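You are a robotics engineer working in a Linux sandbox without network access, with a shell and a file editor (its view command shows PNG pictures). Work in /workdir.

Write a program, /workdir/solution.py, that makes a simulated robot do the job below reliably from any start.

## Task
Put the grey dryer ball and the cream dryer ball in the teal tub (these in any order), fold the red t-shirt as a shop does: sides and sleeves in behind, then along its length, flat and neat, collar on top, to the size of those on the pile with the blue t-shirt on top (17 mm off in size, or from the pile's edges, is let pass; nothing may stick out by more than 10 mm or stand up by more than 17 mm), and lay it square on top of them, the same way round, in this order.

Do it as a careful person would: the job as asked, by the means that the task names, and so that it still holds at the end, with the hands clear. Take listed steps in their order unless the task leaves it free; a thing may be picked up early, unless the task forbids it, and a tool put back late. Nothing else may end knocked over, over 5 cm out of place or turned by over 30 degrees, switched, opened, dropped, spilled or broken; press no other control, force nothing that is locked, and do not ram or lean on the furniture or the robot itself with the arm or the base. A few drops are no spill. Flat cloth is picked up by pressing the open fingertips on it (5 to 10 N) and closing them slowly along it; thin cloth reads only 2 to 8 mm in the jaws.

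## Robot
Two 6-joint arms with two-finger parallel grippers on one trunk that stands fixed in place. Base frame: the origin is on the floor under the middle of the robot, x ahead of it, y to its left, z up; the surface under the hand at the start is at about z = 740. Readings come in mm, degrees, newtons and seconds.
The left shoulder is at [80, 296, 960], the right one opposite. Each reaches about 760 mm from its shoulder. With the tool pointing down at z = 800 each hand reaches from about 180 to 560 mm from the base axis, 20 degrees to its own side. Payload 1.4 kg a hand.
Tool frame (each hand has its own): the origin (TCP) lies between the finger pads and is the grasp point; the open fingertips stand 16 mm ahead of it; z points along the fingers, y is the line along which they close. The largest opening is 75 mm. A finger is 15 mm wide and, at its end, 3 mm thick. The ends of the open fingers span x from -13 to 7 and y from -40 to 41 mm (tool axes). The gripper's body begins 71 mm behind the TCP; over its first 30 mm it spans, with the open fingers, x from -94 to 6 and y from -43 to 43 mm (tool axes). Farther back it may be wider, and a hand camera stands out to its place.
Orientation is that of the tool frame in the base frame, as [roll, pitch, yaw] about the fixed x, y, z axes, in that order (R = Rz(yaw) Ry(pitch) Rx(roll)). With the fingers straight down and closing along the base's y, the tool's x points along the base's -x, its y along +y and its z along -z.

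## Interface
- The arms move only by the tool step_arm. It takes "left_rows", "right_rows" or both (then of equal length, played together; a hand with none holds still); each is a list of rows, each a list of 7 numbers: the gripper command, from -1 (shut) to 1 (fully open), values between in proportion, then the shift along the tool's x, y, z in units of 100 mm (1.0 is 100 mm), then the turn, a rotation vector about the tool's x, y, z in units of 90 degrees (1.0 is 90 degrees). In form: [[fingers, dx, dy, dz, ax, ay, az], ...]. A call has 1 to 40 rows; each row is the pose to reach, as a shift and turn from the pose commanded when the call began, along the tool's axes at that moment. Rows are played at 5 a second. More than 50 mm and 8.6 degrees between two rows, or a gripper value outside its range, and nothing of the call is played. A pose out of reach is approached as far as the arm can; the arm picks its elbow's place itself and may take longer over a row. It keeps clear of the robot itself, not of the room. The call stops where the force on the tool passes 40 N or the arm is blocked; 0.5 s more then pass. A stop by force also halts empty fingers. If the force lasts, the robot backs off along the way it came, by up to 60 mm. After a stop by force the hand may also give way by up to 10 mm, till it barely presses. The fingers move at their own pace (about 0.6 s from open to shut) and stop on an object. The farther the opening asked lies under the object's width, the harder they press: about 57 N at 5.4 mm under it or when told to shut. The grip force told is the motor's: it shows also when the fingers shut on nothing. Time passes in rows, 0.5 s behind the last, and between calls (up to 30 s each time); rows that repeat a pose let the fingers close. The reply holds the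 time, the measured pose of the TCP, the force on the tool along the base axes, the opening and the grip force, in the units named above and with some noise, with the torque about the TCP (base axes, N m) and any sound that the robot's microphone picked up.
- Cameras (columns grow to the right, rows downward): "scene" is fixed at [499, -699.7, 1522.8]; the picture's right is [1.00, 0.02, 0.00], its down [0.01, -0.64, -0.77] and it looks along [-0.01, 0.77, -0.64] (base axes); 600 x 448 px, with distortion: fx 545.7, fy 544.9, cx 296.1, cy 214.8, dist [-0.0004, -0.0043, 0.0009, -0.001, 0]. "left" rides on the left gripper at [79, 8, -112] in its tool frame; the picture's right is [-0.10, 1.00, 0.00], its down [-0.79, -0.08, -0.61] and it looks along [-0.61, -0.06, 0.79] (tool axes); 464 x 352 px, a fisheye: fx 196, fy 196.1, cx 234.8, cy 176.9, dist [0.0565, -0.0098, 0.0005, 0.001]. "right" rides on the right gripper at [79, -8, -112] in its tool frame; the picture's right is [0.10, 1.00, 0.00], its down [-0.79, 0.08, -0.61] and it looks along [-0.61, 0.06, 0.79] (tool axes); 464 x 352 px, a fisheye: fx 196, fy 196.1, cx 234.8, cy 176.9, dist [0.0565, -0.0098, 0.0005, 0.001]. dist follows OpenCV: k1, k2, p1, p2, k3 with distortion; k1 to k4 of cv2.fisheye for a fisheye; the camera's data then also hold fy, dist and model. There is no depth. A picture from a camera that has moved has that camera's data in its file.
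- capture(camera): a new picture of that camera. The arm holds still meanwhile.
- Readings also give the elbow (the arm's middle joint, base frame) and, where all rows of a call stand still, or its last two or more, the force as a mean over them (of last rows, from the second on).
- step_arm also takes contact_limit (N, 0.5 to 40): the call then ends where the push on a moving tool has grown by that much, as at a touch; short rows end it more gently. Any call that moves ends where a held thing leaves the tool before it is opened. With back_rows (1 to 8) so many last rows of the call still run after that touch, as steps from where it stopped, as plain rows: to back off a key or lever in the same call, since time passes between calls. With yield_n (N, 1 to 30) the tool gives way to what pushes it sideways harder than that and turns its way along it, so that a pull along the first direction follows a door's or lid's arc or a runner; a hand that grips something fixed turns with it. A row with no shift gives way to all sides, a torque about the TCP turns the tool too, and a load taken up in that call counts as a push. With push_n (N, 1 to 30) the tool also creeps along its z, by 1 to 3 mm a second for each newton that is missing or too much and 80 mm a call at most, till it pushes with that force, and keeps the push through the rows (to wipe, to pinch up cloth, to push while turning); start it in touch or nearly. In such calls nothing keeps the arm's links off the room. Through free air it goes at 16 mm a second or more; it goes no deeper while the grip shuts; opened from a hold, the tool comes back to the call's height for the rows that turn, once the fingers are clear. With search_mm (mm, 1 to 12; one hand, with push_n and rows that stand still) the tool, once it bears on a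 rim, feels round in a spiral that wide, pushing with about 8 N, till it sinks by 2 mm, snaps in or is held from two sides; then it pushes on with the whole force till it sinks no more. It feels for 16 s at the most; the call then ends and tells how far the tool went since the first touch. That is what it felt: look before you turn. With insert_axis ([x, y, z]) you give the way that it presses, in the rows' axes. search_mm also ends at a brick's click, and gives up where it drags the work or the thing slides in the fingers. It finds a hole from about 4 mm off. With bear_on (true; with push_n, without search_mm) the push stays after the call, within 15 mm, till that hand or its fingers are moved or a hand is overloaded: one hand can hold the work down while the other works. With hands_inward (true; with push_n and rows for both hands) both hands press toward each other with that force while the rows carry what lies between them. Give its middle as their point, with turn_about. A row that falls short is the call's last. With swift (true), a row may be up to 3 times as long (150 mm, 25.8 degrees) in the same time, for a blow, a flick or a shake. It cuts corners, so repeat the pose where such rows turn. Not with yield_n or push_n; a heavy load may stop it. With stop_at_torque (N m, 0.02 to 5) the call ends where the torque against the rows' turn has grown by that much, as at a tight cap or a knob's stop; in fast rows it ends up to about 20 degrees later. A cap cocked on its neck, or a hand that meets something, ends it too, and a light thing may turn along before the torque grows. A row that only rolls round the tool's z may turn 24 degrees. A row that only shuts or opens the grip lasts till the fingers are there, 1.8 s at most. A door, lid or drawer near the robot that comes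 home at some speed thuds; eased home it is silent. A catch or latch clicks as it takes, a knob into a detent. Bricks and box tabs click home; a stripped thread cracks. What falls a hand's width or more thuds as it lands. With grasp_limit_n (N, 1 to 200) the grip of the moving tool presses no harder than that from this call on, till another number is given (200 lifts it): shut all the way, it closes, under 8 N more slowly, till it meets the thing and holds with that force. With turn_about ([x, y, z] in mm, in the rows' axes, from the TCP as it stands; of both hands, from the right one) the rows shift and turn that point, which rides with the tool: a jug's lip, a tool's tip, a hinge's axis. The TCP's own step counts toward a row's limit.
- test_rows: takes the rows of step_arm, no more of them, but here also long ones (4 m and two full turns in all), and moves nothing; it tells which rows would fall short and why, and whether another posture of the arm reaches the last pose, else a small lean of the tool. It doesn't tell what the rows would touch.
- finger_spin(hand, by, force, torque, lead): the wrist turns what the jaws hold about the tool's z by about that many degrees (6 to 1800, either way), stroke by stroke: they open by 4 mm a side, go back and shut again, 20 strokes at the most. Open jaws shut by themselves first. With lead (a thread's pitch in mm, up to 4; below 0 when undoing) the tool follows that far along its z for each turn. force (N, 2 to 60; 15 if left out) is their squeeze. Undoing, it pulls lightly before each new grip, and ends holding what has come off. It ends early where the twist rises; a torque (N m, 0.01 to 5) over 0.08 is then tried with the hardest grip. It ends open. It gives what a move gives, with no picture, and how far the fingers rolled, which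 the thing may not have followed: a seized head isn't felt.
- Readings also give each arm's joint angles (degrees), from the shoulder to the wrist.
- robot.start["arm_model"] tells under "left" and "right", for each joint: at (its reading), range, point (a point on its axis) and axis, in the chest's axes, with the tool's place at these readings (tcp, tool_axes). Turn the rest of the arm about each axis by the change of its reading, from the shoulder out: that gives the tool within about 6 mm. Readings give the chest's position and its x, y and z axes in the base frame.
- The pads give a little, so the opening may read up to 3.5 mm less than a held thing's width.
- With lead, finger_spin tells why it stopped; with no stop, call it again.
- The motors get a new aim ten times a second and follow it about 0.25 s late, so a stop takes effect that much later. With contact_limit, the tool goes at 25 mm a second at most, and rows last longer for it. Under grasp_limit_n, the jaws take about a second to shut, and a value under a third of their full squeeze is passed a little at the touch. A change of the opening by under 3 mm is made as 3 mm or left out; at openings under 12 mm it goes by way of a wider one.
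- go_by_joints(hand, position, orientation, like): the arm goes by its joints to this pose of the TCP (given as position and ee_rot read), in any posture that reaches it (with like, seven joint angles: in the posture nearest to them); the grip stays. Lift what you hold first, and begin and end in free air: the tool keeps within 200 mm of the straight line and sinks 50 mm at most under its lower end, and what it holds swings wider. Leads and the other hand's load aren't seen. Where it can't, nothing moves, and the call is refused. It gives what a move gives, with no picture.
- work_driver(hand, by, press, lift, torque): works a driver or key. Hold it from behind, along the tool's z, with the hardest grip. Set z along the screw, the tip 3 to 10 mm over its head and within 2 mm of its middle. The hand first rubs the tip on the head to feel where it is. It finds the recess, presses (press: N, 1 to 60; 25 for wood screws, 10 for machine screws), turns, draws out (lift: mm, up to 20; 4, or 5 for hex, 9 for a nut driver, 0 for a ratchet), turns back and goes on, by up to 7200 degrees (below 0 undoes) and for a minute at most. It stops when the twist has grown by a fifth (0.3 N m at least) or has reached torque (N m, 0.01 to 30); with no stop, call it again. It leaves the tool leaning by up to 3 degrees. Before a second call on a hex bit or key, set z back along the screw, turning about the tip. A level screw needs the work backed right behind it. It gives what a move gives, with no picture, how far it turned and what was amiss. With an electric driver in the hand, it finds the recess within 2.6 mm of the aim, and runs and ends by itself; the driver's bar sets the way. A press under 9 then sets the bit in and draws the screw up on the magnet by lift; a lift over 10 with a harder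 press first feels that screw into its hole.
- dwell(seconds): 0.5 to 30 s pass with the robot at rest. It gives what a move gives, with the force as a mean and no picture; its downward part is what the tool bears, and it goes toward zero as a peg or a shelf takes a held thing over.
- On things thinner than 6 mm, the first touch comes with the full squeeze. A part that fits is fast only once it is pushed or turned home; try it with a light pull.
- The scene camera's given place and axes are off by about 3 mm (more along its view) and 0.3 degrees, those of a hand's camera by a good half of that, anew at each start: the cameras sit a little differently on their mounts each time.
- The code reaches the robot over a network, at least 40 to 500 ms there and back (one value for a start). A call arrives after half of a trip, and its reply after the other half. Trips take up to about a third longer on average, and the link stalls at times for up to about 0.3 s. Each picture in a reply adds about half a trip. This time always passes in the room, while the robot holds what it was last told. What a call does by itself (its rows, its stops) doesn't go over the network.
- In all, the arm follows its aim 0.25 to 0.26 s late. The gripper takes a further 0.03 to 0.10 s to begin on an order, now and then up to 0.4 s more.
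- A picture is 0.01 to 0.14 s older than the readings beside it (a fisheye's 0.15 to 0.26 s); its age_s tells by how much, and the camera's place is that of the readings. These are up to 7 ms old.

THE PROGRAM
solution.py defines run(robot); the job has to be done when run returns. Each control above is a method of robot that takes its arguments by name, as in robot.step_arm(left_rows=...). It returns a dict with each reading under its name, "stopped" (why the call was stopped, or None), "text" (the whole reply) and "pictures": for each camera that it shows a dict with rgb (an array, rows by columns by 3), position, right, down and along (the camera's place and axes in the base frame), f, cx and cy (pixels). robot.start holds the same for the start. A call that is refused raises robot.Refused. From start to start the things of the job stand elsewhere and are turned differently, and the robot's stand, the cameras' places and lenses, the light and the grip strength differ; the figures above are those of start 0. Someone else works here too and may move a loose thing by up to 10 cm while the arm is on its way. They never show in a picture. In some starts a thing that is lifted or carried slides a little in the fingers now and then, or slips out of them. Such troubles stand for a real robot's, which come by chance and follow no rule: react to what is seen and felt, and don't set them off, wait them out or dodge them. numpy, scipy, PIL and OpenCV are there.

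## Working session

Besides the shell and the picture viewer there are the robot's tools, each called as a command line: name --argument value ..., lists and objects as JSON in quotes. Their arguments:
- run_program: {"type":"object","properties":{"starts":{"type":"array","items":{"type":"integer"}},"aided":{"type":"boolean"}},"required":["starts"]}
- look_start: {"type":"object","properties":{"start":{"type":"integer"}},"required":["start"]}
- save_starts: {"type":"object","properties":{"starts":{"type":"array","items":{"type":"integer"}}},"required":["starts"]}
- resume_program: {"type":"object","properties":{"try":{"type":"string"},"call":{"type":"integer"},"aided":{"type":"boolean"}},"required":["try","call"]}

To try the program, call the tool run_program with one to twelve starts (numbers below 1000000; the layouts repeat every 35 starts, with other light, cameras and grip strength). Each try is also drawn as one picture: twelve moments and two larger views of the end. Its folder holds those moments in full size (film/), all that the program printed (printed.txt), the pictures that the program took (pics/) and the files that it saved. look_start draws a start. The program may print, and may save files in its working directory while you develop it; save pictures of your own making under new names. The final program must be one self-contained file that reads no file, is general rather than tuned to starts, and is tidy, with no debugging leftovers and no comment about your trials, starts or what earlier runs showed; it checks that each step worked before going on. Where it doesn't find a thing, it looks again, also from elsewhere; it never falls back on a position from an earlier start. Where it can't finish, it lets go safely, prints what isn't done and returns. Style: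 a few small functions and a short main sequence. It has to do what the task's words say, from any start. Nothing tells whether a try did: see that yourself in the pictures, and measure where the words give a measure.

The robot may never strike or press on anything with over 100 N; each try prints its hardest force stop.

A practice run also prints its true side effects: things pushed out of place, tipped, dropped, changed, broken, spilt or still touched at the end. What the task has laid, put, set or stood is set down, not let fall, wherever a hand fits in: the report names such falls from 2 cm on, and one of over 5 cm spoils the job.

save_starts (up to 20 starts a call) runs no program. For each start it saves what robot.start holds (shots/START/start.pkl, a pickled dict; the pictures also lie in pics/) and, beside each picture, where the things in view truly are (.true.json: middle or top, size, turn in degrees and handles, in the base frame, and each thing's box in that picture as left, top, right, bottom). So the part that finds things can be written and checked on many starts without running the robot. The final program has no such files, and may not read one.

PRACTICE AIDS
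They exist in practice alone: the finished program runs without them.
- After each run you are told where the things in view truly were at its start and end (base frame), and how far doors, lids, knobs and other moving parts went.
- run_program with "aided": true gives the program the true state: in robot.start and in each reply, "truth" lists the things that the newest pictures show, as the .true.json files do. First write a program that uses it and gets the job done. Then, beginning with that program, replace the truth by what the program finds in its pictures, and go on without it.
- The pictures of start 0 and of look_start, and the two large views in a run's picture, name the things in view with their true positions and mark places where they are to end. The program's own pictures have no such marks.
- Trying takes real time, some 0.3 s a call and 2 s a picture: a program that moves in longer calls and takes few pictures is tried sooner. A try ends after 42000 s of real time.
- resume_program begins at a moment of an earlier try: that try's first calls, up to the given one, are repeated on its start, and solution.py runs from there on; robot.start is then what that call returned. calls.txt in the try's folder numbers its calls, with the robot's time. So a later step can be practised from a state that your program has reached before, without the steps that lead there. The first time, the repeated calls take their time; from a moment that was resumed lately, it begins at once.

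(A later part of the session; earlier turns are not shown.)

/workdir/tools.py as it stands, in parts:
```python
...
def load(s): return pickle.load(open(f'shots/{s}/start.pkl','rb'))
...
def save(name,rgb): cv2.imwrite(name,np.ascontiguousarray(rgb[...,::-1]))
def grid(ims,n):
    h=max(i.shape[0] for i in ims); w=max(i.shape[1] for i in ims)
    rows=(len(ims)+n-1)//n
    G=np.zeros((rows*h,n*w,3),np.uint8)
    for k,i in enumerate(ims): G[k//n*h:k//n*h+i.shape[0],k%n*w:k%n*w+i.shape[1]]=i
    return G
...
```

```bash
cd /workdir; cat > dev/lib.py <<'EOF'
import time, pickle
import cv2
import numpy as np
from scipy.ndimage import map_coordinates
from scipy.optimize import least_squares
from scipy.spatial.transform import Rotation

np.set_printoptions(precision=1, suppress=True, linewidth=200)
LOG = open("log.txt", "w")
def log(*a): print(*a, file=LOG, flush=True)

SIDE = {"left": 1, "right": -1}
HAND = {1: "left", -1: "right"}
TABLE = 740.0
UP = np.array([0.0, 0.0, 1.0])
TIP = np.array([-3.0, 0.0, 16.0])
HALF = np.array([[0, 0], [0, 166.5], [263.5, 166.5], [249.5, 205], [338, 262], [348.5, 252.5], [375.4, 209],
                 [399.5, 165.5], [437, 73.6], [443, 63], [451.5, 54], [440.5, 34], [436, 9], [436, 0]])
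OUTLINE = np.vstack([HALF, HALF[-2:0:-1] * [1, -1]])


def turn(axis, degrees):
    c, s = np.cos(np.radians(degrees)), np.sin(np.radians(degrees))
    return np.array({"x": [[1, 0, 0], [0, c, -s], [0, s, c]], "y": [[c, 0, s], [0, 1, 0], [-s, 0, c]],
                     "z": [[c, -s, 0], [s, c, 0], [0, 0, 1]]}[axis])


def rotvec(v):
    return Rotation.from_rotvec(v, degrees=True).as_matrix()


def angles(R):
    return Rotation.from_matrix(R).as_rotvec(degrees=True)


def attitude(yaw=0.0, lean=0.0, toward=None):
    """Fingers down with the camera behind (as seen along yaw), then leant so that they point toward a bearing."""
    toward = yaw if toward is None else toward
    return turn("z", toward) @ turn("y", -lean) @ turn("z", yaw - toward) @ np.diag([-1.0, 1.0, -1.0])


def bearing(hand, p):
    return np.degrees(np.arctan2(p[1] - 300 * SIDE[hand], p[0] - 60))


def chain(hand, q):
    """Fingertip pose, and a point on and the direction of each joint's axis."""
    base = np.array([60.0, 300 * SIDE[hand], 960.0])
    R1 = turn("z", q[0])
    R2 = R1 @ turn("y", q[1])
    R3 = R2 @ turn("y", q[2] - 90)
    R4 = R3 @ turn("y", q[3])
    R = R4 @ turn("z", q[4]) @ turn("y", 90) @ turn("z", q[5])
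    shoulder = base + R1 @ [20, 0, 0]
    elbow = shoulder + R2 @ [0, 0, 264]
    fore = elbow + R3 @ [245, 0, 60]
    wrist = fore + R4 @ [74, 0, 0]
    tip = wrist + R @ ([44, 0, 166.3] + TIP)
    return tip, R, np.array([base, shoulder, elbow, fore, wrist, wrist]), np.array([UP, R1[:, 1], R1[:, 1], R1[:, 1], R4[:, 2], R[:, 2]])


def solve(hand, tip, R):
    d = np.asarray(tip, float) - R @ ([44, 0, 166.3] + TIP) - [60, 300 * SIDE[hand], 960]
    pan = np.degrees(np.arctan2(d[1], d[0]))
    M = turn("z", -pan) @ R
    dip = np.arctan2(-M[2, 2], M[0, 2])
    a, b = np.hypot(d[0], d[1]) - 20 - 74 * np.cos(dip), d[2] + 74 * np.sin(dip)
    bend = np.arccos(np.clip((a * a + b * b - 264 ** 2 - 252.24 ** 2) / (2 * 264 * 252.24), -1, 1))
    lift = np.degrees(np.arctan2(a, b) - np.arctan2(252.24 * np.sin(bend), 264 + 252.24 * np.cos(bend)))
    elbow = np.degrees(bend) + 13.76
    back = np.array([-np.sin(dip), 0, -np.cos(dip)])
    return np.array([pan, lift, elbow, np.degrees(dip) - lift - elbow + 90, np.degrees(np.arcsin(M[1, 2])),
                     np.degrees(np.arctan2(-M[:, 1] @ back, M[:, 0] @ back))])


def within(q, spare=0):
    return bool(q[2] > 40 + spare and q[2] < 172 - spare and abs(q[3]) < 85 - spare and abs(q[4]) < 85 - spare and abs(q[5]) < 115 - spare)


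def sag(q):
    return np.array([0, 0, 0, 0.8 * np.cos(np.radians(q[1] + q[2] + q[3] - 90)), 0, 0])


class Arm:
    def __init__(self, name, reply):
        self.name = name
        self.fix = np.zeros(15)
        self.read(reply)
        self.sync()
        self.opening = 75.0

    def read(self, reply):
        R = Rotation.from_euler("xyz", reply[self.name + "_ee_rot"], degrees=True).as_matrix()
        self.reading = np.array(reply[self.name + "_position"]) + R @ TIP, R
        self.q = solve(self.name, *self.reading)
        self.width = reply[self.name + "_width"]
        self.force = np.array(reply[self.name + "_wrist_force"])

    def sync(self):
        self.order = self.reading
        self.aim = self.pose()

    def pose(self, q=None, fix=None):
        q, fix = self.q if q is None else q, self.fix if fix is None else fix
        tip, R = chain(self.name, q + fix[:6] + sag(q))[:2]
        return tip + fix[6:9], R

    def motors(self, tip, R):
        q = solve(self.name, tip - self.fix[6:9], R) - self.fix[:6]
        return q - sag(q)

    def camera(self, picture, fix=None):
        """A hand camera's picture with the calibrated place of the camera."""
        fix = self.fix if fix is None else fix
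        tip, R = self.pose(picture["q"], fix)
        tip0, R0 = chain(self.name, picture["q"])[:2]
        M = R @ rotvec(fix[12:15]) @ R0.T
        return dict(picture, position=tip + R @ (R0.T @ (picture["position"] - tip0) + fix[9:12]), axes=picture["axes"] @ M.T)


def glide(start, tip=None, R=None, opening=None, step=40.0, rows=1):
    p0, R0, g0 = start[:3]
    p, R, g = p0 if tip is None else np.asarray(tip, float), R0 if R is None else R, g0 if opening is None else opening
    v = angles(R0.T @ R)
    n = int(max(rows, np.ceil(np.linalg.norm(p - p0) / step), np.ceil(np.linalg.norm(v) / 7.5), np.ceil((np.linalg.norm(p - p0) + 0.28 * np.linalg.norm(v)) / 47)))
    return [(p0 + (p - p0) * t, R0 @ rotvec(v * t), g0 + (g - g0) * t) for t in np.arange(1, n + 1) / n]


STIFF = np.array([80, 80, 80, 10, 10, 10.0])
class Rig:
    def __init__(self, robot):
        self.robot = robot
        self.arm = {h: Arm(h, robot.start) for h in SIDE}
        self.t0 = time.time(); self.calls = []; self.reply = robot.start

    def at(self, h):
        return (*self.arm[h].aim, self.arm[h].opening)

    def order(self, h, step):
        a = self.arm[h]
        q = a.motors(step[0], step[1])
        if len(step) > 3 and step[3]:
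            tip, _, points, axes = chain(h, q)
            q = q + np.degrees(np.cross(axes, tip - points) @ -UP * step[3] / 1000 / STIFF)
        if not within(q): log("  OUT OF RANGE", h, q)
        return chain(h, q)[:2]

    def rows(self, h, path):
        p0, R0 = self.arm[h].order
        orders = [self.order(h, s) for s in path]
        return orders, [[float(np.clip(s[2] / 37.5 - 1, -1, 1)), *map(float, R0.T @ (p - R @ TIP - p0 + R0 @ TIP) / 100), *map(float, angles(R0.T @ R) / 90)]
                        for (p, R), s in zip(orders, path)]

    def test(self, paths):
        n = max(map(len, paths.values()))
        return self.robot.test_rows(**{h + "_rows": self.rows(h, (list(v) + [v[-1]] * n)[:n][:40])[1] for h, v in paths.items()})["text"]

    def play(self, paths, tag="", **options):
        n = max(map(len, paths.values()))
        paths = {h: list(v) + [v[-1]] * (n - len(v)) for h, v in paths.items()}
        for i in range(0, n, 40):
            made = {h: self.rows(h, v[i:i + 40]) for h, v in paths.items()}
            r = self.reply = self.robot.step_arm(**{h + "_rows": m[1] for h, m in made.items()}, **options)
            for a in self.arm.values():
                a.read(r)
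            for h, v in paths.items():
                a, s = self.arm[h], v[i:i + 40][-1]
                a.order, a.aim, a.opening = made[h][0][-1], s[:2], s[2]
                p, R = a.pose()
                log(f"[{r['clock']:.1f}|{time.time()-self.t0:.0f}] {tag} {h[0]} at {p} err {p - s[0]} rot {angles(R @ s[1].T)} F {a.force} w {a.width}")
                self.calls.append((tag, h, solve(h, *a.order), a.q, a.force, r[h + "_ft_torque"]))
            extra = [l for l in r["text"].split("\n") if not l.startswith(("clock", "left_", "right_", "chest")) and "joints allow" not in l]
            if extra: log("  TEXT", extra, [k for k in r if not k.startswith(("clock", "left_", "right_", "chest"))])
            if r["stopped"] or "short" in r["text"]:
                for h in paths:
                    self.arm[h].sync()
                return False
        return True

    def go(self, h, tip=None, R=None, opening=None, step=40.0, rows=1, tag="go", **options):
        return self.play({h: glide(self.at(h), tip, R, opening, step, rows)}, tag, **options)

    def look(self, name):
        r = self.robot.capture(camera=name)
        self.truth = r.get("truth")
        p = view(r["pictures"][name])
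        if name in SIDE:
            p["q"] = self.arm[name].q
            return p
        return p


def view(p):
    return dict(p, position=np.array(p["position"], float), axes=np.array([p["right"], p["down"], p["along"]], float))


def project(p, points):
    x, y, z = np.moveaxis((np.asarray(points, float) - p["position"]) @ p["axes"].T, -1, 0)
    k = p["dist"]
    if p["model"] == "fisheye":
        r = np.hypot(x, y) + 1e-9
        t = np.arctan2(r, z)
        s = t * (1 + t * t * (k[0] + t * t * (k[1] + t * t * (k[2] + t * t * k[3])))) / r
        u, v = x * s, y * s
    else:
        x, y = x / z, y / z
        r2 = x * x + y * y
        s = 1 + r2 * (k[0] + r2 * (k[1] + r2 * k[4]))
        u, v = x * s + 2 * k[2] * x * y + k[3] * (r2 + 2 * x * x), y * s + k[2] * (r2 + 2 * y * y) + 2 * k[3] * x * y
    return np.stack([p["cx"] + p["f"] * u, p["cy"] + p["fy"] * v], -1)


def nudged(p, v, about):
    M = rotvec(v[3:])
    return dict(p, position=about + v[:3] + M @ (p["position"] - about), axes=p["axes"] @ M.T)


def place(frame, uv, z=TABLE + 2.5):
    """Points given along and across a frame (x, y, yaw) on the table."""
    uv = np.asarray(uv, float)
    xy = uv @ turn("z", frame[2])[:2, :2].T + frame[:2]
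    return np.concatenate([xy, np.full(xy.shape[:-1] + (1,), z)], -1)


def rim(polygon, step=5):
    points, normals = [], []
    for a, b in zip(polygon, np.roll(polygon, -1, 0)):
        length = np.linalg.norm(b - a)
        n = max(1, int(length / step))
        points += [a + (b - a) * t for t in (np.arange(n) + 0.5) / n]
        normals += [np.array([a[1] - b[1], b[0] - a[0]]) / length] * n
    return np.array(points), np.array(normals)


RIM, OUT = rim(OUTLINE)


def find_rim(picture, frame, about):
    """Where the flat shirt's outline shows in a picture: which outline points, their pixels and normals."""
    im = cv2.GaussianBlur(picture["rgb"].astype(np.float32), (0, 0), 0.7)
    red, green = (im[..., 0] - im[..., 1]) / (im[..., 0] + im[..., 1] + 10), im[..., 1]
    points, v = place(frame, RIM), np.zeros(6)
    for reach in (30, 30, 16, 8, 4, 3):
        p = nudged(picture, v, about)
        uv = project(p, points)
        n = (project(p, place(frame, RIM + OUT[:, ::-1] * [1, -1])) - uv)[:, ::-1] * [-1, 1]
        n *= (np.sign(((project(p, place(frame, RIM + OUT)) - uv) * n).sum(1)) / np.linalg.norm(n, axis=1))[:, None]
        s = np.arange(-reach - 4, reach + 4.01, 0.5)
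        at = np.moveaxis(uv[:, None] + n[:, None] * s[:, None], -1, 0)[::-1]
        r, g = map_coordinates(red, at, order=1), map_coordinates(green, at, order=1)
        edge = (r[:, :-16] > 0.3) & (r[:, 7:-9] > 0.2) & (r[:, 16:] < 0.22) & (g[:, 16:] > 1.8 * g[:, :-16] + 10)
        rise = np.where(edge, g[:, 9:-7] - g[:, 7:-9], 0)
        seen = rise.max(1) > 4
        if p["model"] == "fisheye":
            seen &= np.hypot(*(uv - [p["cx"], p["cy"]]).T) < 215
        if seen.sum() < 30:
            return None
        pixels, n = (uv + n * s[rise.argmax(1) + 8][:, None])[seen], n[seen]
        v = least_squares(lambda v: np.r_[((project(nudged(picture, v, about), points[seen]) - pixels) * n).sum(1), v[:3] / 20, v[3:] / 8],
                          v, loss="soft_l1", max_nfev=8).x
    return seen, pixels, n


PARK = {h: (np.array([270.0, 450 * s, 960]), attitude(25 * s)) for h, s in SIDE.items()}
SURVEY = [((300, 200, 930), 0, 0), ((450, 190, 830), 0, -60), ((540, 120, 830), 28, 0), ((540, -20, 830), 40, 0), ((400, 20, 830), 15, 70),
          ((270, -120, 830), 10, 60), ((320, 40, 830), 35, 0), ((330, 330, 880), 5, -70)]


def calibrate(rig, frame, pin=None):
    shots = []
    for h, s in SIDE.items():
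        for p, lean, roll in SURVEY:
            p = np.array(p, float) * [1, s, 1]
            rig.go(h, p, attitude(bearing(h, p) + roll * s, lean, bearing(h, p)))
            picture = rig.look(h)
            found = find_rim(picture, frame, rig.arm[h].reading[0])
            if found:
                shots.append((h, picture, *found))
        rig.go(h, *PARK[h])
    prior = np.array([2, 2, 2, 2.5, 2, 2, 8, 8, 8, 1.2, 1.2, 1.2, .2, .2, .2])
    for h in SIDE:
        a = rig.arm[h]
        mine = [s for s in shots if s[0] == h]
        def misfit(v):
            return np.concatenate([((project(a.camera(p, v), place(frame, RIM[seen])) - px) * n).sum(1) * (12 / len(px)) ** .5 for _, p, seen, px, n in mine] + [v / prior])
        f = least_squares(misfit, np.zeros(15), loss="soft_l1", x_scale=prior)
        a.fix = f.x
        a.aim = a.pose(solve(h, *a.order))
        log("cal", h, [len(s[3]) for s in mine], a.fix, "cost", round(f.cost, 1))


def truths(reply):
    return {t["name"]: t for t in reply["truth"]}
EOF
cat > dev/e3.py <<'EOF'
def run(robot):
    rig = Rig(robot)
    c = np.array(truths(robot.start)['red t-shirt']['own_corners'])
    frame = np.array([*c[:2].mean(0)[:2], 0])
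    rig.play({h: glide(rig.at(h), *PARK[h]) for h in SIDE})
    calibrate(rig, frame)
    for h, p, lean, roll in [('left', (250, 400), 0, 0), ('left', (420, 520), 0, 0), ('left', (420, 520), 0, 80), ('left', (620, 470), 30, 0), ('right', (500, -570), 20, 0), ('right', (500, -570), 40, 80)]:
        p = np.array([*p, TABLE]); b = bearing(h, p)
        R = attitude(b + roll, lean, b)
        rig.go(h, p + 110 * UP, R, 30 if lean < 40 else 0)
        rig.go(h, p + 15 * UP)
        for z in (8, 4, 0):
            rig.go(h, p + z * UP, tag=f'z{z}')
        for f in (2, 4, 6, 9, 4):
            rig.play({h: [(p, R, rig.arm[h].opening, f)] * 2}, f'f{f}')
        rig.look(h); rig.look('scene')
        rig.go(h, p + 15 * UP)
        rig.go(h, p + 110 * UP)
    pickle.dump((rig.calls, {h: a.fix for h, a in rig.arm.items()}), open('calls.pkl', 'wb'))
EOF
cat dev/lib.py dev/e3.py > solution.py
```

```text
(no output)
```

run_program --starts '[28,10]' --aided true

```text
start 28: the program ran to its end; ended at 154 s after 119 calls; force stops 0; side effects: none; picture: runs/005_start28/film.png
truly, at the start (base frame, mm): grey dryer ball middle [293.0, 182.0, 764.0], turned -81.0 degrees; teal tub top [470.0, 330.0, 744.0], turned -90.0 degrees; cream dryer ball middle [580.0, -367.0, 764.0], turned 75.0 degrees; red t-shirt middle [456.0, -20.0, 742.0], its own corners (two of the hem, then the upper outer ends) [[224.0, -187.0, 742.0], [225.0, 146.0, 742.0], [571.0, 232.0, 743.0], [571.0, -273.0, 743.0]], the middle of its top edge [659.0, -20.0, 742.0], 100% lying open; folded blue t-shirt middle [338.0, -383.0, 771.0], turned -89.0 degrees; folded yellow t-shirt middle [336.0, -380.0, 750.0], turned -91.0 degrees; teal tub middle [470.0, 330.0, 762.0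], turned -90.0 degrees
truly, at the end (base frame, mm): grey dryer ball middle [293.0, 182.0, 764.0], turned -81.0 degrees; teal tub top [470.0, 330.0, 744.0], turned -90.0 degrees; cream dryer ball middle [580.0, -367.0, 764.0], turned 75.0 degrees; red t-shirt middle [456.0, -20.0, 742.0], its own corners (two of the hem, then the upper outer ends) [[224.0, -187.0, 742.0], [225.0, 146.0, 742.0], [571.0, 232.0, 743.0], [571.0, -273.0, 743.0]], the middle of its top edge [659.0, -20.0, 742.0], 100% lying open; teal tub middle [470.0, 330.0, 762.0], turned -90.0 degrees; folded blue t-shirt middle [338.0, -383.0, 771.0], turned -89.0 degrees; folded yellow t-shirt middle [336.0, -380.0, 750.0], turned -91.0 degrees

start 10: the program ran to its end; ended at 121 s after 119 calls; force stops 0; side effects: none; picture: runs/005_start10/film.png
truly, at the start (base frame, mm): grey dryer ball middle [291.0, 190.0, 764.0], turned -70.0 degrees; teal tub top [470.0, 330.0, 744.0], turned -90.0 degrees; cream dryer ball middle [651.0, -343.0, 764.0], turned -11.0 degrees; red t-shirt middle [456.0, -20.0, 742.0], its own corners (two of the hem, then the upper outer ends) [[224.0, -187.0, 742.0], [225.0, 146.0, 742.0], [571.0, 232.0, 743.0], [571.0, -273.0, 743.0]], the middle of its top edge [659.0, -20.0, 742.0], 100% lying open; folded blue t-shirt middle [335.0, -366.0, 771.0], turned -86.0 degrees; folded yellow t-shirt middle [336.0, -360.0, 750.0], turned -88.0 degrees; teal tub middle [470.0, 330.0, 762.0], turned -90.0 degrees
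truly, at the end (base frame, mm): grey dryer ball middle [291.0, 190.0, 764.0], turned -70.0 degrees; teal tub top [470.0, 330.0, 744.0], turned -90.0 degrees; cream dryer ball middle [651.0, -343.0, 764.0], turned -11.0 degrees; red t-shirt middle [456.0, -20.0, 742.0], its own corners (two of the hem, then the upper outer ends) [[224.0, -187.0, 742.0], [225.0, 146.0, 742.0], [571.0, 232.0, 743.0], [571.0, -273.0, 743.0]], the middle of its top edge [659.0, -20.0, 742.0], 100% lying open; teal tub middle [470.0, 330.0, 762.0], turned -90.0 degrees; folded blue t-shirt middle [335.0, -366.0, 771.0], turned -86.0 degrees; folded yellow t-shirt middle [336.0, -360.0, 750.0], turned -88.0 degrees
```

```bash
cd /workdir; cut -c1-170 runs/005_start28/log.txt | sed -n '1,70p'; grep cal runs/005_start10/log.txt
```

```text
[2.3|5]  l at [268.4 450.2 959.2] err [-1.6  0.2 -0.8] rot [0.5 0.3 0.3] F [-3.9 -2.3 -3.5] w 75.0
[2.3|5]  r at [ 272.8 -452.   959.1] err [ 2.8 -2.  -0.9] rot [-0.1  0.2  0.6] F [ 3.2 -1.5  1.1] w 75.0
[4.6|10] go l at [297.3 200.7 929.2] err [-2.7  0.7 -0.8] rot [-0.4  0.1  0.1] F [-2.1  1.8 -2. ] w 75.0
[7.5|19] go l at [447.  188.7 832.6] err [-3.  -1.3  2.6] rot [0.1 0.  0.1] F [-8.5  2.5 -0.1] w 75.0
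[10.6|27] go l at [541.6 121.9 836. ] err [1.6 1.9 6. ] rot [-0.  -0.3 -0.3] F [-3.9  2.1  1.7] w 75.0
[12.8|33] go l at [538.3 -16.  833.2] err [-1.7  4.   3.2] rot [0.1 0.2 0.4] F [-5.6  4.5  0.5] w 75.0
[16.3|43] go l at [400.2  20.7 825.4] err [ 0.2  0.7 -4.6] rot [ 0.6 -0.  -0.3] F [-1.1  0.1 -0.2] w 75.0
[18.6|50] go l at [ 270.2 -120.3  833. ] err [ 0.2 -0.3  3. ] rot [-0.6 -0.1  0.6] F [-5.   8.2 -0.7] w 75.0
[21.4|58] go l at [320.   38.5 827.4] err [-0.  -1.5 -2.6] rot [0.7 0.1 0.2] F [ 2.  -2.3  0.7] w 75.0
[24.3|66] go l at [328.7 328.7 879.5] err [-1.3 -1.3 -0.5] rot [-0.5 -0.3  0.2] F [-2.6 -1.4 -0.1] w 75.0
[28.1|76] go l at [268.3 450.  960. ] err [-1.7 -0.   0. ] rot [ 0.5 -0.1 -0.6] F [-2.4 -2.3 -1.4] w 75.0
[30.3|81] go r at [ 297.3 -200.7  929.9] err [-2.7 -0.7 -0.1] rot [-0.1 -0.   0.1] F [-4.4 -1.9 -1.7] w 75.0
[33.3|90] go r at [ 448.2 -189.   833.6] err [-1.8  1.   3.6] rot [ 0.1 -0.1 -0.1] F [-4.9 -1.9 -0.8] w 75.0
[36.4|98] go r at [ 542.5 -120.   837.2] err [2.5 0.  7.2] rot [ 0.2 -0.6  0.3] F [ 1.4 -0.8  1.3] w 75.0
[38.5|105] go r at [537.7  17.6 832.2] err [-2.3 -2.4  2.2] rot [-0.   0.5 -0.2] F [-6.8 -3.6  0.4] w 75.0
[41.9|114] go r at [400.5 -19.4 824.9] err [ 0.5  0.6 -5.1] rot [-0.6 -0.   0.3] F [ 4.   2.9 -0.8] w 75.0
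[44.2|120] go r at [269.7 119.7 831.7] err [-0.3 -0.3  1.7] rot [ 0.4 -0.3 -0.6] F [-3.4 -6.7 -1.3] w 75.0
[47.0|127] go r at [318.7 -39.2 827.8] err [-1.3  0.8 -2.2] rot [-0.7  0.2 -0.2] F [ 2.6  3.6 -0.2] w 75.0
[49.9|137] go r at [ 328.2 -328.9  879. ] err [-1.8  1.1 -1. ] rot [ 0.3 -0.1  0.1] F [ 0.4  0.  -0.5] w 75.0
[53.7|149] go r at [ 269.6 -450.3  959.3] err [-0.4 -0.3 -0.7] rot [-0.4 -0.1  0.5] F [-2.7  2.2 -1.7] w 75.0
cal left [173, 103, 166, 138, 155, 171, 214, 54] [ 0.8 -0.   0.9  2.7  0.1 -0.3 17.2 -5.8  0.2  2.2  0.1 -0.3 -0.2 -0.8 -0. ] cost 46.8
cal right [128, 148, 158, 130, 152, 182, 172, 66] [-0.2  0.3 -0.   2.  -0.4 -2.7  6.8  3.   2.6 -0.4 -2.5  0.1  0.1 -0.5  0.1] cost 18.0
[55.7|156] go l at [250.  402.8 849.9] err [-0.   2.8 -0.1] rot [-0.1  0.3 -0. ] F [2.9 2.7 0.4] w 30.0
[57.1|160] go l at [251.5 403.1 757.3] err [1.5 3.1 2.3] rot [ 0.4 -0.6 -0.1] F [-0.6  1.1  2.1] w 30.0
[58.2|163] z8 l at [250.7 402.2 750.6] err [0.7 2.2 2.6] rot [ 0.3 -0.3 -0. ] F [-0.2  0.8  2.3] w 30.0
[59.3|165] z4 l at [251.1 402.6 746.2] err [1.1 2.6 2.2] rot [ 0.3 -0.4 -0. ] F [-0.7  0.3  1.4] w 30.0
[60.3|169] z0 l at [251.  402.5 746.2] err [1.  2.5 6.2] rot [ 0.3 -0.3 -0. ] F [-0.3  0.8  2.5] w 30.0
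  TEXT ["left hand out of reach, approached as far as the arm can: row 1 (row 1: the arm would meet the robot's body; short by 4.0 mm and 0.0 degrees)"] ['stopped', 'text
[61.4|171] f2 l at [251.  402.5 746.1] err [1.  2.5 6.1] rot [ 0.3 -0.3 -0. ] F [0.4 0.  1.3] w 30.0
  TEXT ["left hand out of reach, approached as far as the arm can: row 1 (row 1: the arm would meet the robot's body; short by 9.0 mm and 1.0 degrees)"] ['stopped', 'text
[62.4|174] f4 l at [250.9 402.5 746.1] err [0.9 2.5 6.1] rot [ 0.3 -0.3 -0. ] F [0.3 0.1 1.2] w 30.0
  TEXT ["left hand out of reach, approached as far as the arm can: row 1 (row 1: the arm would meet the robot's body; short by 11.0 mm and 1.0 degrees)"] ['stopped', 'tex
[63.4|177] f6 l at [250.9 402.4 746.1] err [0.9 2.4 6.1] rot [ 0.3 -0.3 -0. ] F [0.2 0.3 1.2] w 30.0
  TEXT ["left hand out of reach, approached as far as the arm can: row 1 (row 1: the arm would meet the robot's body; short by 12.0 mm and 1.0 degrees)"] ['stopped', 'tex
[64.5|180] f9 l at [250.9 402.4 746.1] err [0.9 2.4 6.1] rot [ 0.3 -0.3 -0. ] F [0.4 0.9 2.2] w 30.0
  TEXT ["left hand out of reach, approached as far as the arm can: row 1 (row 1: the arm would meet the robot's body; short by 15.0 mm and 1.0 degrees)"] ['stopped', 'tex
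[65.6|184] f4 l at [250.8 402.4 746. ] err [0.8 2.4 6. ] rot [ 0.3 -0.3 -0. ] F [0.4 0.6 2.4] w 30.0
  TEXT ["left hand out of reach, approached as far as the arm can: row 1 (row 1: the arm would meet the robot's body; short by 10.0 mm and 1.0 degrees)"] ['stopped', 'tex
[67.5|191] go l at [247.9 399.6 751.1] err [-2.1 -0.4 -3.9] rot [-0.3  0.4 -0. ] F [ 2.1  2.4 -2.8] w 30.0
[68.9|195] go l at [246.2 397.4 845.4] err [-3.8 -2.6 -4.6] rot [-0.5  0.8  0.1] F [-0.8 -0.4 -2.6] w 30.0
[71.2|201] go l at [419.  517.9 849.2] err [-1.  -2.1 -0.8] rot [ 0.1 -0.3 -0.3] F [ 0.1  0.1 -0.1] w 30.0
[72.5|204] go l at [421.7 520.8 758.2] err [1.7 0.8 3.2] rot [ 0.2 -0.3 -0.3] F [-1.8 -1.7  1.2] w 30.0
[73.6|208] z8 l at [420.8 520.3 751.4] err [0.8 0.3 3.4] rot [ 0.1 -0.2 -0.3] F [-1.  -1.4  1.5] w 30.0
[74.6|210] z4 l at [421.  520.4 747.2] err [1.  0.4 3.2] rot [ 0.1 -0.2 -0.3] F [-2.9 -1.4  2.1] w 30.0
[75.6|213] z0 l at [421.3 520.3 743.4] err [1.3 0.3 3.4] rot [ 0.2 -0.3 -0.3] F [-0.7  0.7  1. ] w 30.0
[76.8|217] f2 l at [420.4 519.5 740.1] err [ 0.4 -0.5  0.1] rot [ 0.1 -0.2 -0.2] F [2.7 1.6 3.2] w 30.0
[78.0|220] f4 l at [420.  519.6 739.7] err [ 0.  -0.4 -0.3] rot [ 0.1 -0.1 -0.1] F [1.4 1.2 5. ] w 30.0
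[79.2|225] f6 l at [420.2 519.5 739.3] err [ 0.2 -0.5 -0.7] rot [ 0.1 -0.1 -0.2] F [1.5 0.8 7.1] w 30.0
[80.5|229] f9 l at [419.9 519.7 738.8] err [-0.1 -0.3 -1.2] rot [ 0.1 -0.  -0.1] F [1.1 2.4 9.2] w 30.0
[81.7|232] f4 l at [420.4 519.3 739.7] err [ 0.4 -0.7 -0.3] rot [ 0.2 -0.1 -0.1] F [1.4 1.7 4.8] w 30.0
[83.7|241] go l at [415.  515.8 743.8] err [ -5.   -4.2 -11.2] rot [-0.7  1.2 -0.1] F [ 3.1  2.4 -2.5] w 30.0
[85.1|245] go l at [416.2 514.8 838.5] err [ -3.8  -5.2 -11.5] rot [-0.7  1.2 -0.1] F [-3.4 -1.6 -2.5] w 30.0
[88.2|253] go l at [418.8 517.5 842.9] err [-1.2 -2.5 -7.1] rot [-0.6  0.7 -0.4] F [ 6.9  4.8 -0.7] w 30.0
[89.6|257] go l at [420.2 519.6 756.4] err [ 0.2 -0.4  1.4] rot [ 0.3 -0.3 -0.2] F [-1.9 -1.6  1.4] w 30.0
[90.7|260] z8 l at [420.8 519.8 749.1] err [ 0.8 -0.2  1.1] rot [ 0.3 -0.3 -0.2] F [0.3 0.1 2. ] w 30.0
[91.7|262] z4 l at [420.6 520.4 747. ] err [0.6 0.4 3. ] rot [ 0.4 -0.4 -0.2] F [-0.2 -0.5  1.4] w 30.0
[92.7|264] z0 l at [421.  520.4 742.7] err [1.  0.4 2.7] rot [ 0.4 -0.4 -0.2] F [0.1 0.2 0.7] w 30.0
[94.0|268] f2 l at [419.4 519.6 739.9] err [-0.6 -0.4 -0.1] rot [ 0.2 -0.1 -0. ] F [-0.6  0.1  3.9] w 30.0
[95.2|271] f4 l at [418.9 519.7 739.5] err [-1.1 -0.3 -0.5] rot [ 0.2  0.2 -0. ] F [-2.3 -1.7  5.1] w 29.9
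[96.4|275] f6 l at [418.9 520.2 739. ] err [-1.1  0.2 -1. ] rot [ 0.3  0.2 -0.1] F [1.7 0.6 6.8] w 29.9
[97.6|278] f9 l at [418.7 520.  738.3] err [-1.3 -0.  -1.7] rot [ 0.3  0.3 -0.1] F [1.4 1.1 9.4] w 29.9
[98.8|281] f4 l at [419.3 520.3 739.3] err [-0.7  0.3 -0.7] rot [ 0.2  0.1 -0. ] F [1.6 1.9 5.1] w 30.0
[100.8|288] go l at [413.  513.5 743. ] err [ -7.   -6.5 -12. ] rot [-1.3  1.5 -0. ] F [-0.5  0.1 -2.6] w 30.0
[102.2|292] go l at [417.3 515.5 838.8] err [ -2.7  -4.5 -11.2] rot [-0.7  1.  -0. ] F [-3.  -1.9 -2.8] w 30.0
[105.8|302] go l at [615.4 470.6 851. ] err [-4.6  0.6  1. ] rot [-0.2  0.2  0.9] F [-8.7 -2.3 -0.8] w 30.0
[107.3|306] go l at [619.6 471.3 760.4] err [-0.4  1.3  5.4] rot [ 0.1 -0.4  0.4] F [-3.7 -1.6  2.5] w 30.0
[108.3|309] z8 l at [619.5 471.2 752.1] err [-0.5  1.2  4.1] rot [ 0.  -0.2  0.4] F [-0.8  0.2  1. ] w 30.0
[109.4|311] z4 l at [619.7 471.4 748.7] err [-0.3  1.4  4.7] rot [ 0.1 -0.3  0.4] F [ 0.4 -0.2  1.5] w 30.0
[110.4|313] z0 l at [620.1 471.4 744.4] err [0.1 1.4 4.4] rot [ 0.  -0.2  0.4] F [-1.6  0.3  2.5] w 30.0
[111.6|316] f2 l at [617.7 471.2 741.9] err [-2.3  1.2  1.9] rot [-0.1  0.1  0.4] F [0.8 0.4 3.2] w 30.0
cal left [245, 182, 165, 135, 174, 229, 255, 69] [ -0.    0.5  -0.1  -3.6   1.7   0.4 -12.9  -4.4   6.9   1.1   0.3  -0.1  -0.2  -0.8  -0. ] cost 31.6
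cal right [225, 198, 157, 128, 168, 211, 215, 84] [ 0.2  0.8 -0.5 -0.8 -1.7 -1.9 -2.9  1.   1.8  0.7  1.  -0.   0.  -0.5 -0.1] cost 34.5
```

```bash
cd /workdir; cat > fr.py <<'EOF'
import pickle, numpy as np
np.set_printoptions(precision=2,suppress=True,linewidth=200)
for s in (28,10):
    calls,fix=pickle.load(open(f'runs/005_start{s}/calls.pkl','rb'))
    for h in ('left','right'):
        C=[c for c in calls if c[1]==h][:10]
        qc=np.array([c[2] for c in C]); qr=np.array([c[3] for c in C])
        d=np.sign(np.diff(qc,axis=0)); e=(qr-qc)[1:]
        B=np.array([np.linalg.lstsq(np.c_[-d[:,j],np.ones(len(d))],e[:,j],rcond=None)[0] for j in range(6)])
        print(s,h,'lag',B[:,0],'bias',B[:,1],'res',(e+d*B[:,0]-B[:,1]).std(0),'raw',e.std(0))
EOF
python3 fr.py; python3 -c "
from tools import *
ims=[]
for s in (31,21,28,13):
    p=load(s)['pictures']['scene']; im=cv2.resize(p['rgb'],None,fx=1.5,fy=1.5); im=(255*(im/255.)**.6).astype(np.uint8)
    for z,col in ((893,(255,0,0)),(843,(0,255,0))):
        q=project(p,[[150,430,z],[150,-430,z],[-100,-430,z],[-100,430,z]])*1.5
        cv2.polylines(im,[q.astype(np.int32)],True,col,1)
    ims.append(im)
save('v/a.png',grid(ims,2))
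"
```

```text
28 left lag [ 0.18  0.52  0.35  0.31 -0.01  0.35] bias [-0.05 -0.18  0.3  -0.08  0.06  0.02] res [0.17 0.37 0.4  0.25 0.37 0.16] raw [0.25 0.61 0.53 0.4  0.37 0.38]
28 right lag [0.09 0.48 0.38 0.42 0.04 0.27] bias [ 0.12 -0.13  0.21 -0.05 -0.11  0.03] res [0.17 0.34 0.4  0.24 0.32 0.21] raw [0.2  0.57 0.55 0.48 0.32 0.34]
10 left lag [ 0.05  0.53  0.32  0.16 -0.04  0.27] bias [-0.07 -0.23  0.37 -0.03 -0.02 -0.04] res [0.19 0.43 0.37 0.19 0.26 0.25] raw [0.2  0.66 0.49 0.25 0.26 0.36]
10 right lag [ 0.09  0.37  0.18  0.28 -0.06  0.31] bias [ 0.   -0.12  0.01  0.24  0.09 -0.05] res [0.23 0.38 0.34 0.26 0.37 0.22] raw [0.25 0.52 0.38 0.38 0.37 0.38]
```

View /workdir/v/a.png

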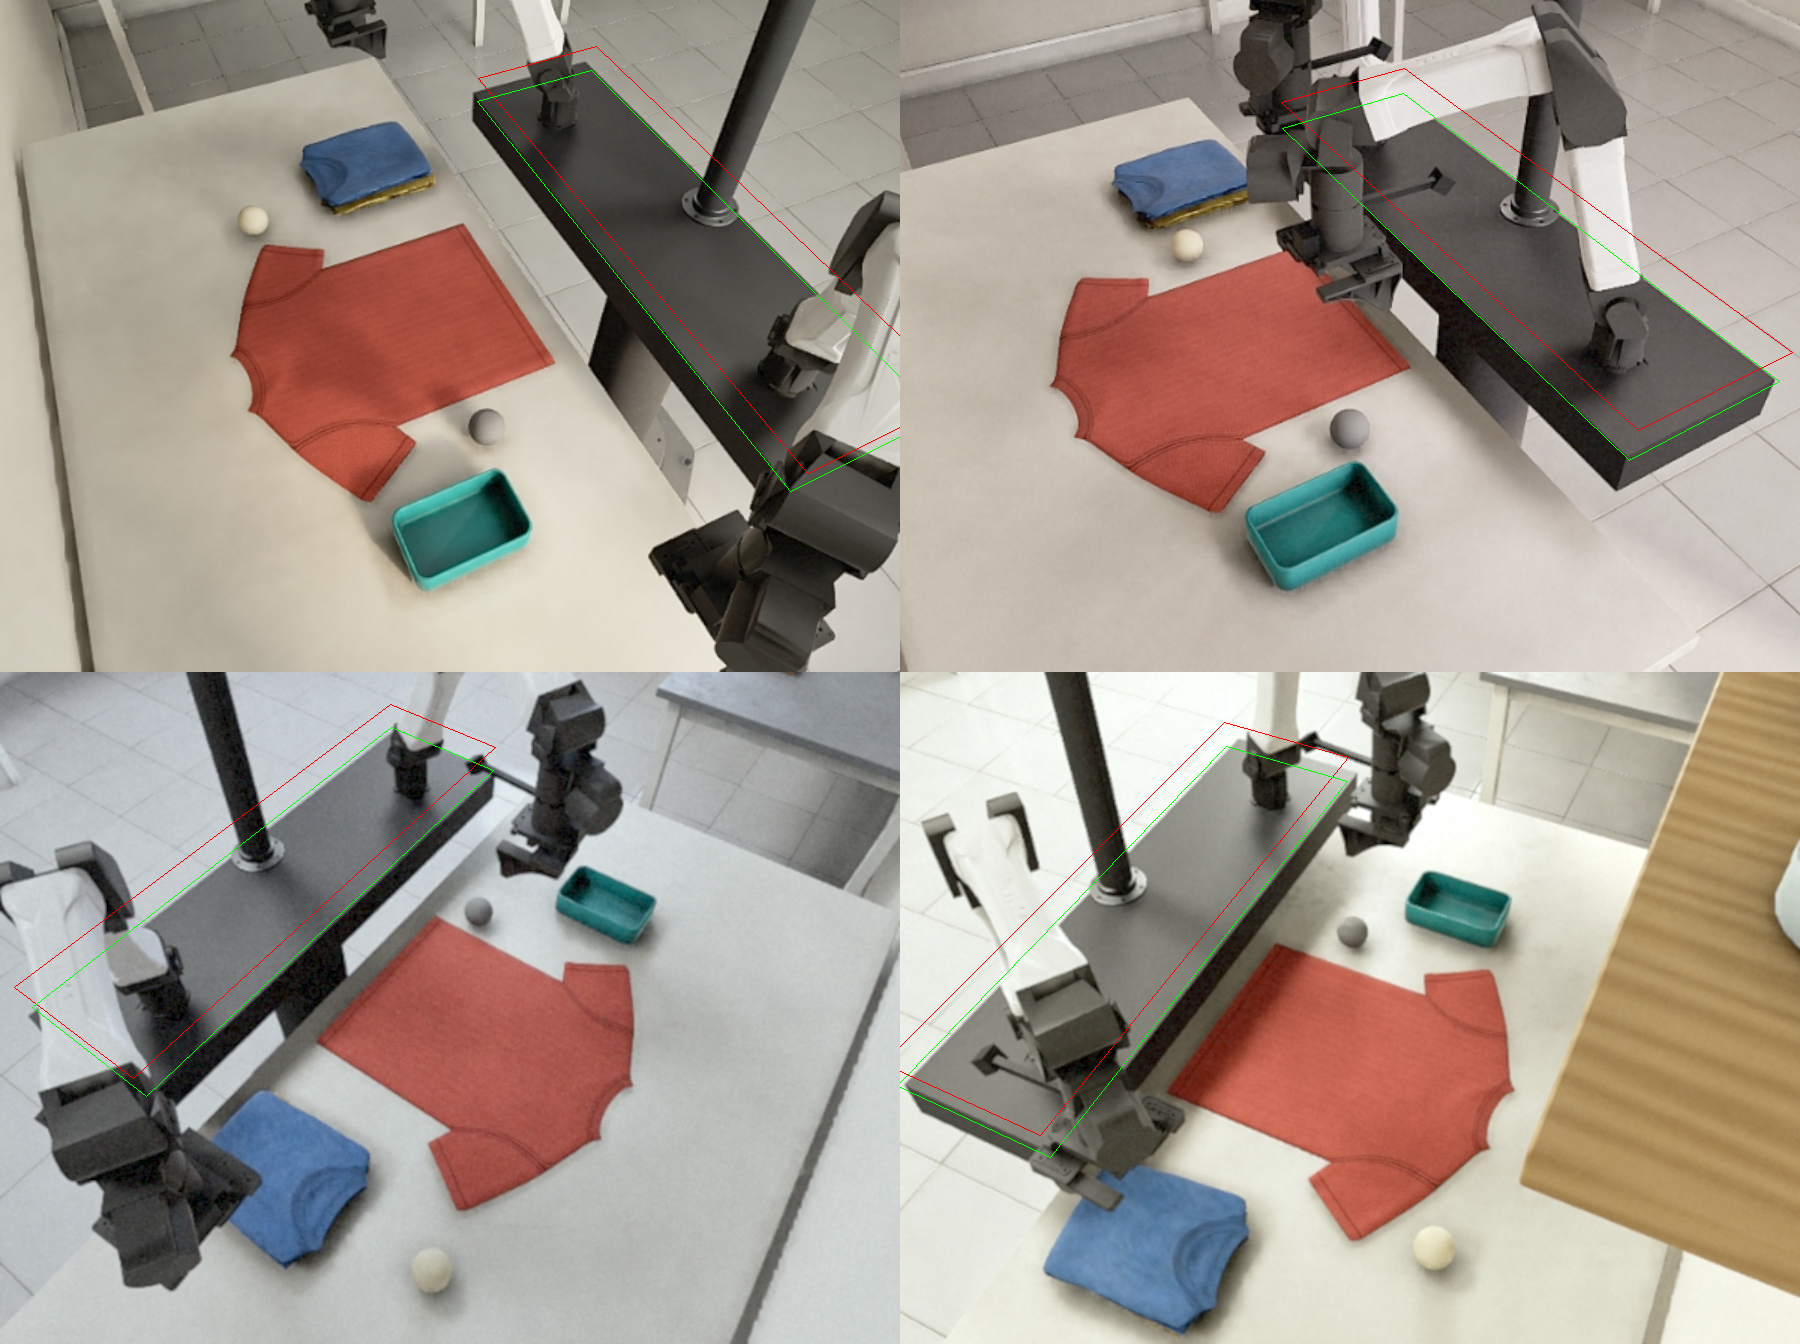

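```bash
cd /workdir; cat > dev/fold.py <<'EOF'
def ident(robot):
    c = tuple(int(v) for v in truths(robot.start)['grey dryer ball']['centre'][:2])
    return {(372,187):26,(349,272):25,(416,258):9,(321,271):6,(432,159):22,(452,217):33,(357,220):2,(341,223):24,(311,214):23,(307,191):16,(293,182):28,(291,190):10,(372,171):27,(345,143):30,(296,147):17,(367,169):21}.get(c)

def setup(robot):
    rig = Rig(robot)
    c = np.array(truths(robot.start)['red t-shirt']['own_corners'])
    frame = np.array([*c[:2].mean(0)[:2], 0])
    rig.play({h: glide(rig.at(h), *PARK[h]) for h in SIDE})
    calibrate(rig, frame)
    log('FIX', {h: a.fix.round(3).tolist() for h, a in rig.arm.items()})
    return rig, frame

def report(rig, tag):
    rig.look('scene')
    t = {t['name']: t for t in rig.truth}.get('red t-shirt', {})
    log('TRUTH', tag, {k: v for k, v in t.items() if k not in ('name', 'corners')})

def hover(rig, poses, opening, height=90):
    paths = {}
    for h, (p, R) in poses.items():
        paths[h] = glide(rig.at(h), p + height * UP, R, opening)
    rig.play(paths, 'hover')

def pinch(rig, grips, opening, force, rows=5):
    """grips: hand -> (middle of the open fingertips, R, shift while closing)"""
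    rig.play({h: glide(rig.at(h), p + 12 * UP, R, step=30) for h, (p, R, d) in grips.items()}, 'down')
    paths = {}
    for h, (p, R, d) in grips.items():
        p = p - (rig.arm[h].pose()[0] - rig.arm[h].aim[0]) * [1, 1, 0]
        paths[h] = [(p + 4 * UP, R, opening), (p, R, opening, force / 2), (p, R, opening, force), (p, R, opening, force)]
    rig.play(paths, 'press')
    for h in grips: rig.look(h)
    paths = {}
    for h, (p, R, d) in grips.items():
        p = rig.arm[h].aim[0]
        paths[h] = [(p + d * t, R, opening * (1 - t), force) for t in np.arange(1, rows + 1) / rows]
        paths[h] += paths[h][-1:]
    rig.play(paths, 'close')
    for h in grips: rig.look(h)

def side_fold(rig, frame, s, opening=30, force=4, yaw=0, lean=-15, end_yaw=0, end_lean=35, half=94, arc=0.9, step=22):
    far, near = HAND[s], HAND[-s]
    out = lambda a: np.array([-np.sin(np.radians(a)), s * np.cos(np.radians(a)), 0])
    bite = opening - 8
    tipF = place(frame, [337, s * 260], TABLE + 1)
    tipN = place(frame, [13, s * 166.5] if yaw < 20 else [0, s * 166.5] if yaw < 70 else [0, s * 153], TABLE + 1)
    def far_att(p, yaw):
        r = np.hypot(p[0] - 60, p[1] - 300 * s)
        return attitude(yaw, np.clip((r - 470) / 4.4, 0, 46), bearing(far, p))
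    rF = np.hypot(tipF[0] - 60, tipF[1] - 300 * s)
    RF = attitude(0, np.clip((rF - 465) / 4.2, 0, 46), 0)
    RN = attitude(s * yaw, lean)
    pF, pN = tipF + out(0) * (6 - opening / 2), tipN + out(yaw) * (6 - opening / 2)
    log('reach', rig.arm[far].motors(pF, RF), rig.arm[near].motors(pN, RN))
    hover(rig, {far: (pF, RF), near: (pN, RN)}, opening)
    pinch(rig, {far: (pF, RF, -out(0) * opening / 2), near: (pN, RN, -out(yaw) * opening / 2)}, opening, force)
    F0, N0 = rig.arm[far].aim[0], rig.arm[near].aim[0]
    line = frame[1] + s * half
    aF, aN = s * (F0[1] - line), s * (N0[1] - line)
    F1, N1 = F0 - out(0) * 2 * aF, N0 - out(0) * 2 * aN
    RF1 = far_att(F1, s * -15)
    RN1 = attitude(s * end_yaw, 0) if end_lean == 0 else turn('x', s * end_lean) @ attitude(s * end_yaw, -15 if abs(end_yaw) < 30 else 0)
    log('reach', rig.arm[far].motors(F1, RF1), rig.arm[near].motors(N1, RN1))
    n = int(2 * aF * 1.35 / step)
    paths = {far: [], near: []}
    for t in np.arange(1, n + 1) / n:
        y = aF * (1 - 2 * t)
        for h, P, a, R0, R1 in ((far, F0, aF, RF, RF1), (near, N0, aN, RN, RN1)):
            yy = np.clip(y, -a, a)
            z = 10 + arc * (a - np.hypot(yy, 12) + 12 * abs(yy) / a)
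            k = t if h == far else np.clip((t - .15) / .7, 0, 1)
            paths[h].append((np.array([P[0], line + s * yy, TABLE + 1 + z + 6 * t]), R0 @ rotvec(angles(R0.T @ R1) * k), 0))
    log(rig.test(paths))
    rig.play({h: v[:n // 2] for h, v in paths.items()}, 'up'); rig.look('scene'); rig.look(near); rig.look(far)
    rig.play({h: v[n // 2:] for h, v in paths.items()}, 'over'); rig.look('scene'); rig.look(near); rig.look(far)
    paths = {}
    for h in (far, near):
        p, R, _ = rig.at(h)
        paths[h] = [(p, R, 22)] * 2 + glide((p, R, 22), p - out(0) * 15 + 15 * UP, step=12) + glide((p - out(0) * 15 + 15 * UP, R, 22), p - out(0) * 25 + 90 * UP, step=30)
    rig.play(paths, 'release')

def overview(rig, frame, tag, h='right'):
    rig.play({h: glide(rig.at(h), *PARK[h], 75) for h in SIDE}, 'park')
    report(rig, tag)
    p = np.array([frame[0] + 190, frame[1] + SIDE[h] * -40, 990])
    rig.go(h, p, attitude(-SIDE[h] * 90, 10, -SIDE[h] * 90))
    pic = rig.arm[h].camera(rig.look(h))
    pickle.dump(pic, open(f'top_{tag}.pkl', 'wb'))
    rig.go(h, *PARK[h])

def slide(rig, points, moves, force, opening=75):
    poses = {}
    for h, p in points.items():
        r = max(np.hypot(p[0] + m[0] - 60, p[1] + m[1] - 300 * SIDE[h]) for m in [(0, 0)] + moves)
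        poses[h] = p, attitude(bearing(h, p), np.clip((r - 465) / 4.2, 0, 46))
    hover(rig, poses, opening)
    rig.play({h: glide(rig.at(h), p + 10 * UP, step=30) + [(p, R, opening, force / 2), (p, R, opening, force)] for h, (p, R) in poses.items()}, 'press')
    for m in moves:
        rig.play({h: [(*s, force) for s in glide(rig.at(h), p + [*m, 0], step=12)] for h, (p, R) in poses.items()}, 'slide')
        report(rig, 'slid')
    rig.play({h: glide(rig.at(h), rig.at(h)[0] + 90 * UP, step=30) for h in poses}, 'lift')
EOF
cat > dev/e4.py <<'EOF'
def probe(rig):
    for y, z in ((100, 741), (-350, 795)):
        for yaw, lean, toward in ((0, 0, 0), (0, -10, 0), (0, -20, 0), (45, 0, 0), (90, 0, 0), (90, 20, 90), (90, -10, 0), (90, -20, 0), (70, 0, 0), (135, 0, 0), (-90, 0, 0), (90, 20, 0), (90, 40, 0)):
            R = attitude(yaw, lean, toward)
            xs = [330] + list(range(300, 140, -5))
            path = [(np.array([x, y, z + 100 * (x == 330)]), R, 30) for x in xs]
            t = rig.test({'right': path})
            import re
            m = re.findall(r'row (\d+): ([^;]*)', t)
            log('PROBE', y, yaw, lean, toward, [(xs[int(a) - 1], b[-22:]) for a, b in m][:3], t[:90])

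def run(robot):
    k = ident(robot)
    rig, frame = setup(robot)
    if k == 26:
        probe(rig)
        slide(rig, {'left': place(frame, [230, 120], 741), 'right': place(frame, [230, -120], 741)}, [(0, 30), (40, 30), (20, -20)], 3)
        overview(rig, frame, 'a')
    if k == 22:
        side_fold(rig, frame, 1, opening=30, force=4, yaw=0, lean=-15)
        overview(rig, frame, 'a')
    if k == 25:
        side_fold(rig, frame, -1, opening=36, force=7, yaw=0, lean=-12)
        overview(rig, frame, 'a')
    if k == 9:
        side_fold(rig, frame, -1, opening=30, force=4, yaw=90, lean=10, end_yaw=0, end_lean=0)
        overview(rig, frame, 'a')
    if k == 6:
        side_fold(rig, frame, -1, opening=30, force=4, yaw=50, lean=0, end_yaw=-40, end_lean=20)
        overview(rig, frame, 'a')
EOF
cat dev/lib.py dev/fold.py dev/e4.py > solution.py; python3 -c "
exec(open('solution.py').read())
for s,c,yaw,lean in ((1,-70,0,-15),(-1,30,0,-12),(-1,30,90,10),(-1,30,50,0)):
    print(solve(HAND[-s],np.array([237,c+s*157,741]),attitude(s*yaw,lean)))
"
```

```text
[55.7 61.2 67.9 59.6 12.3 54.8]
[-59.2  67.9  53.2  65.1 -10.3 -58.6]
[-67.9  54.   76.7  40.   -3.7  21.8]
[-66.1  65.4  55.2  59.5   0.  -16.1]
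```

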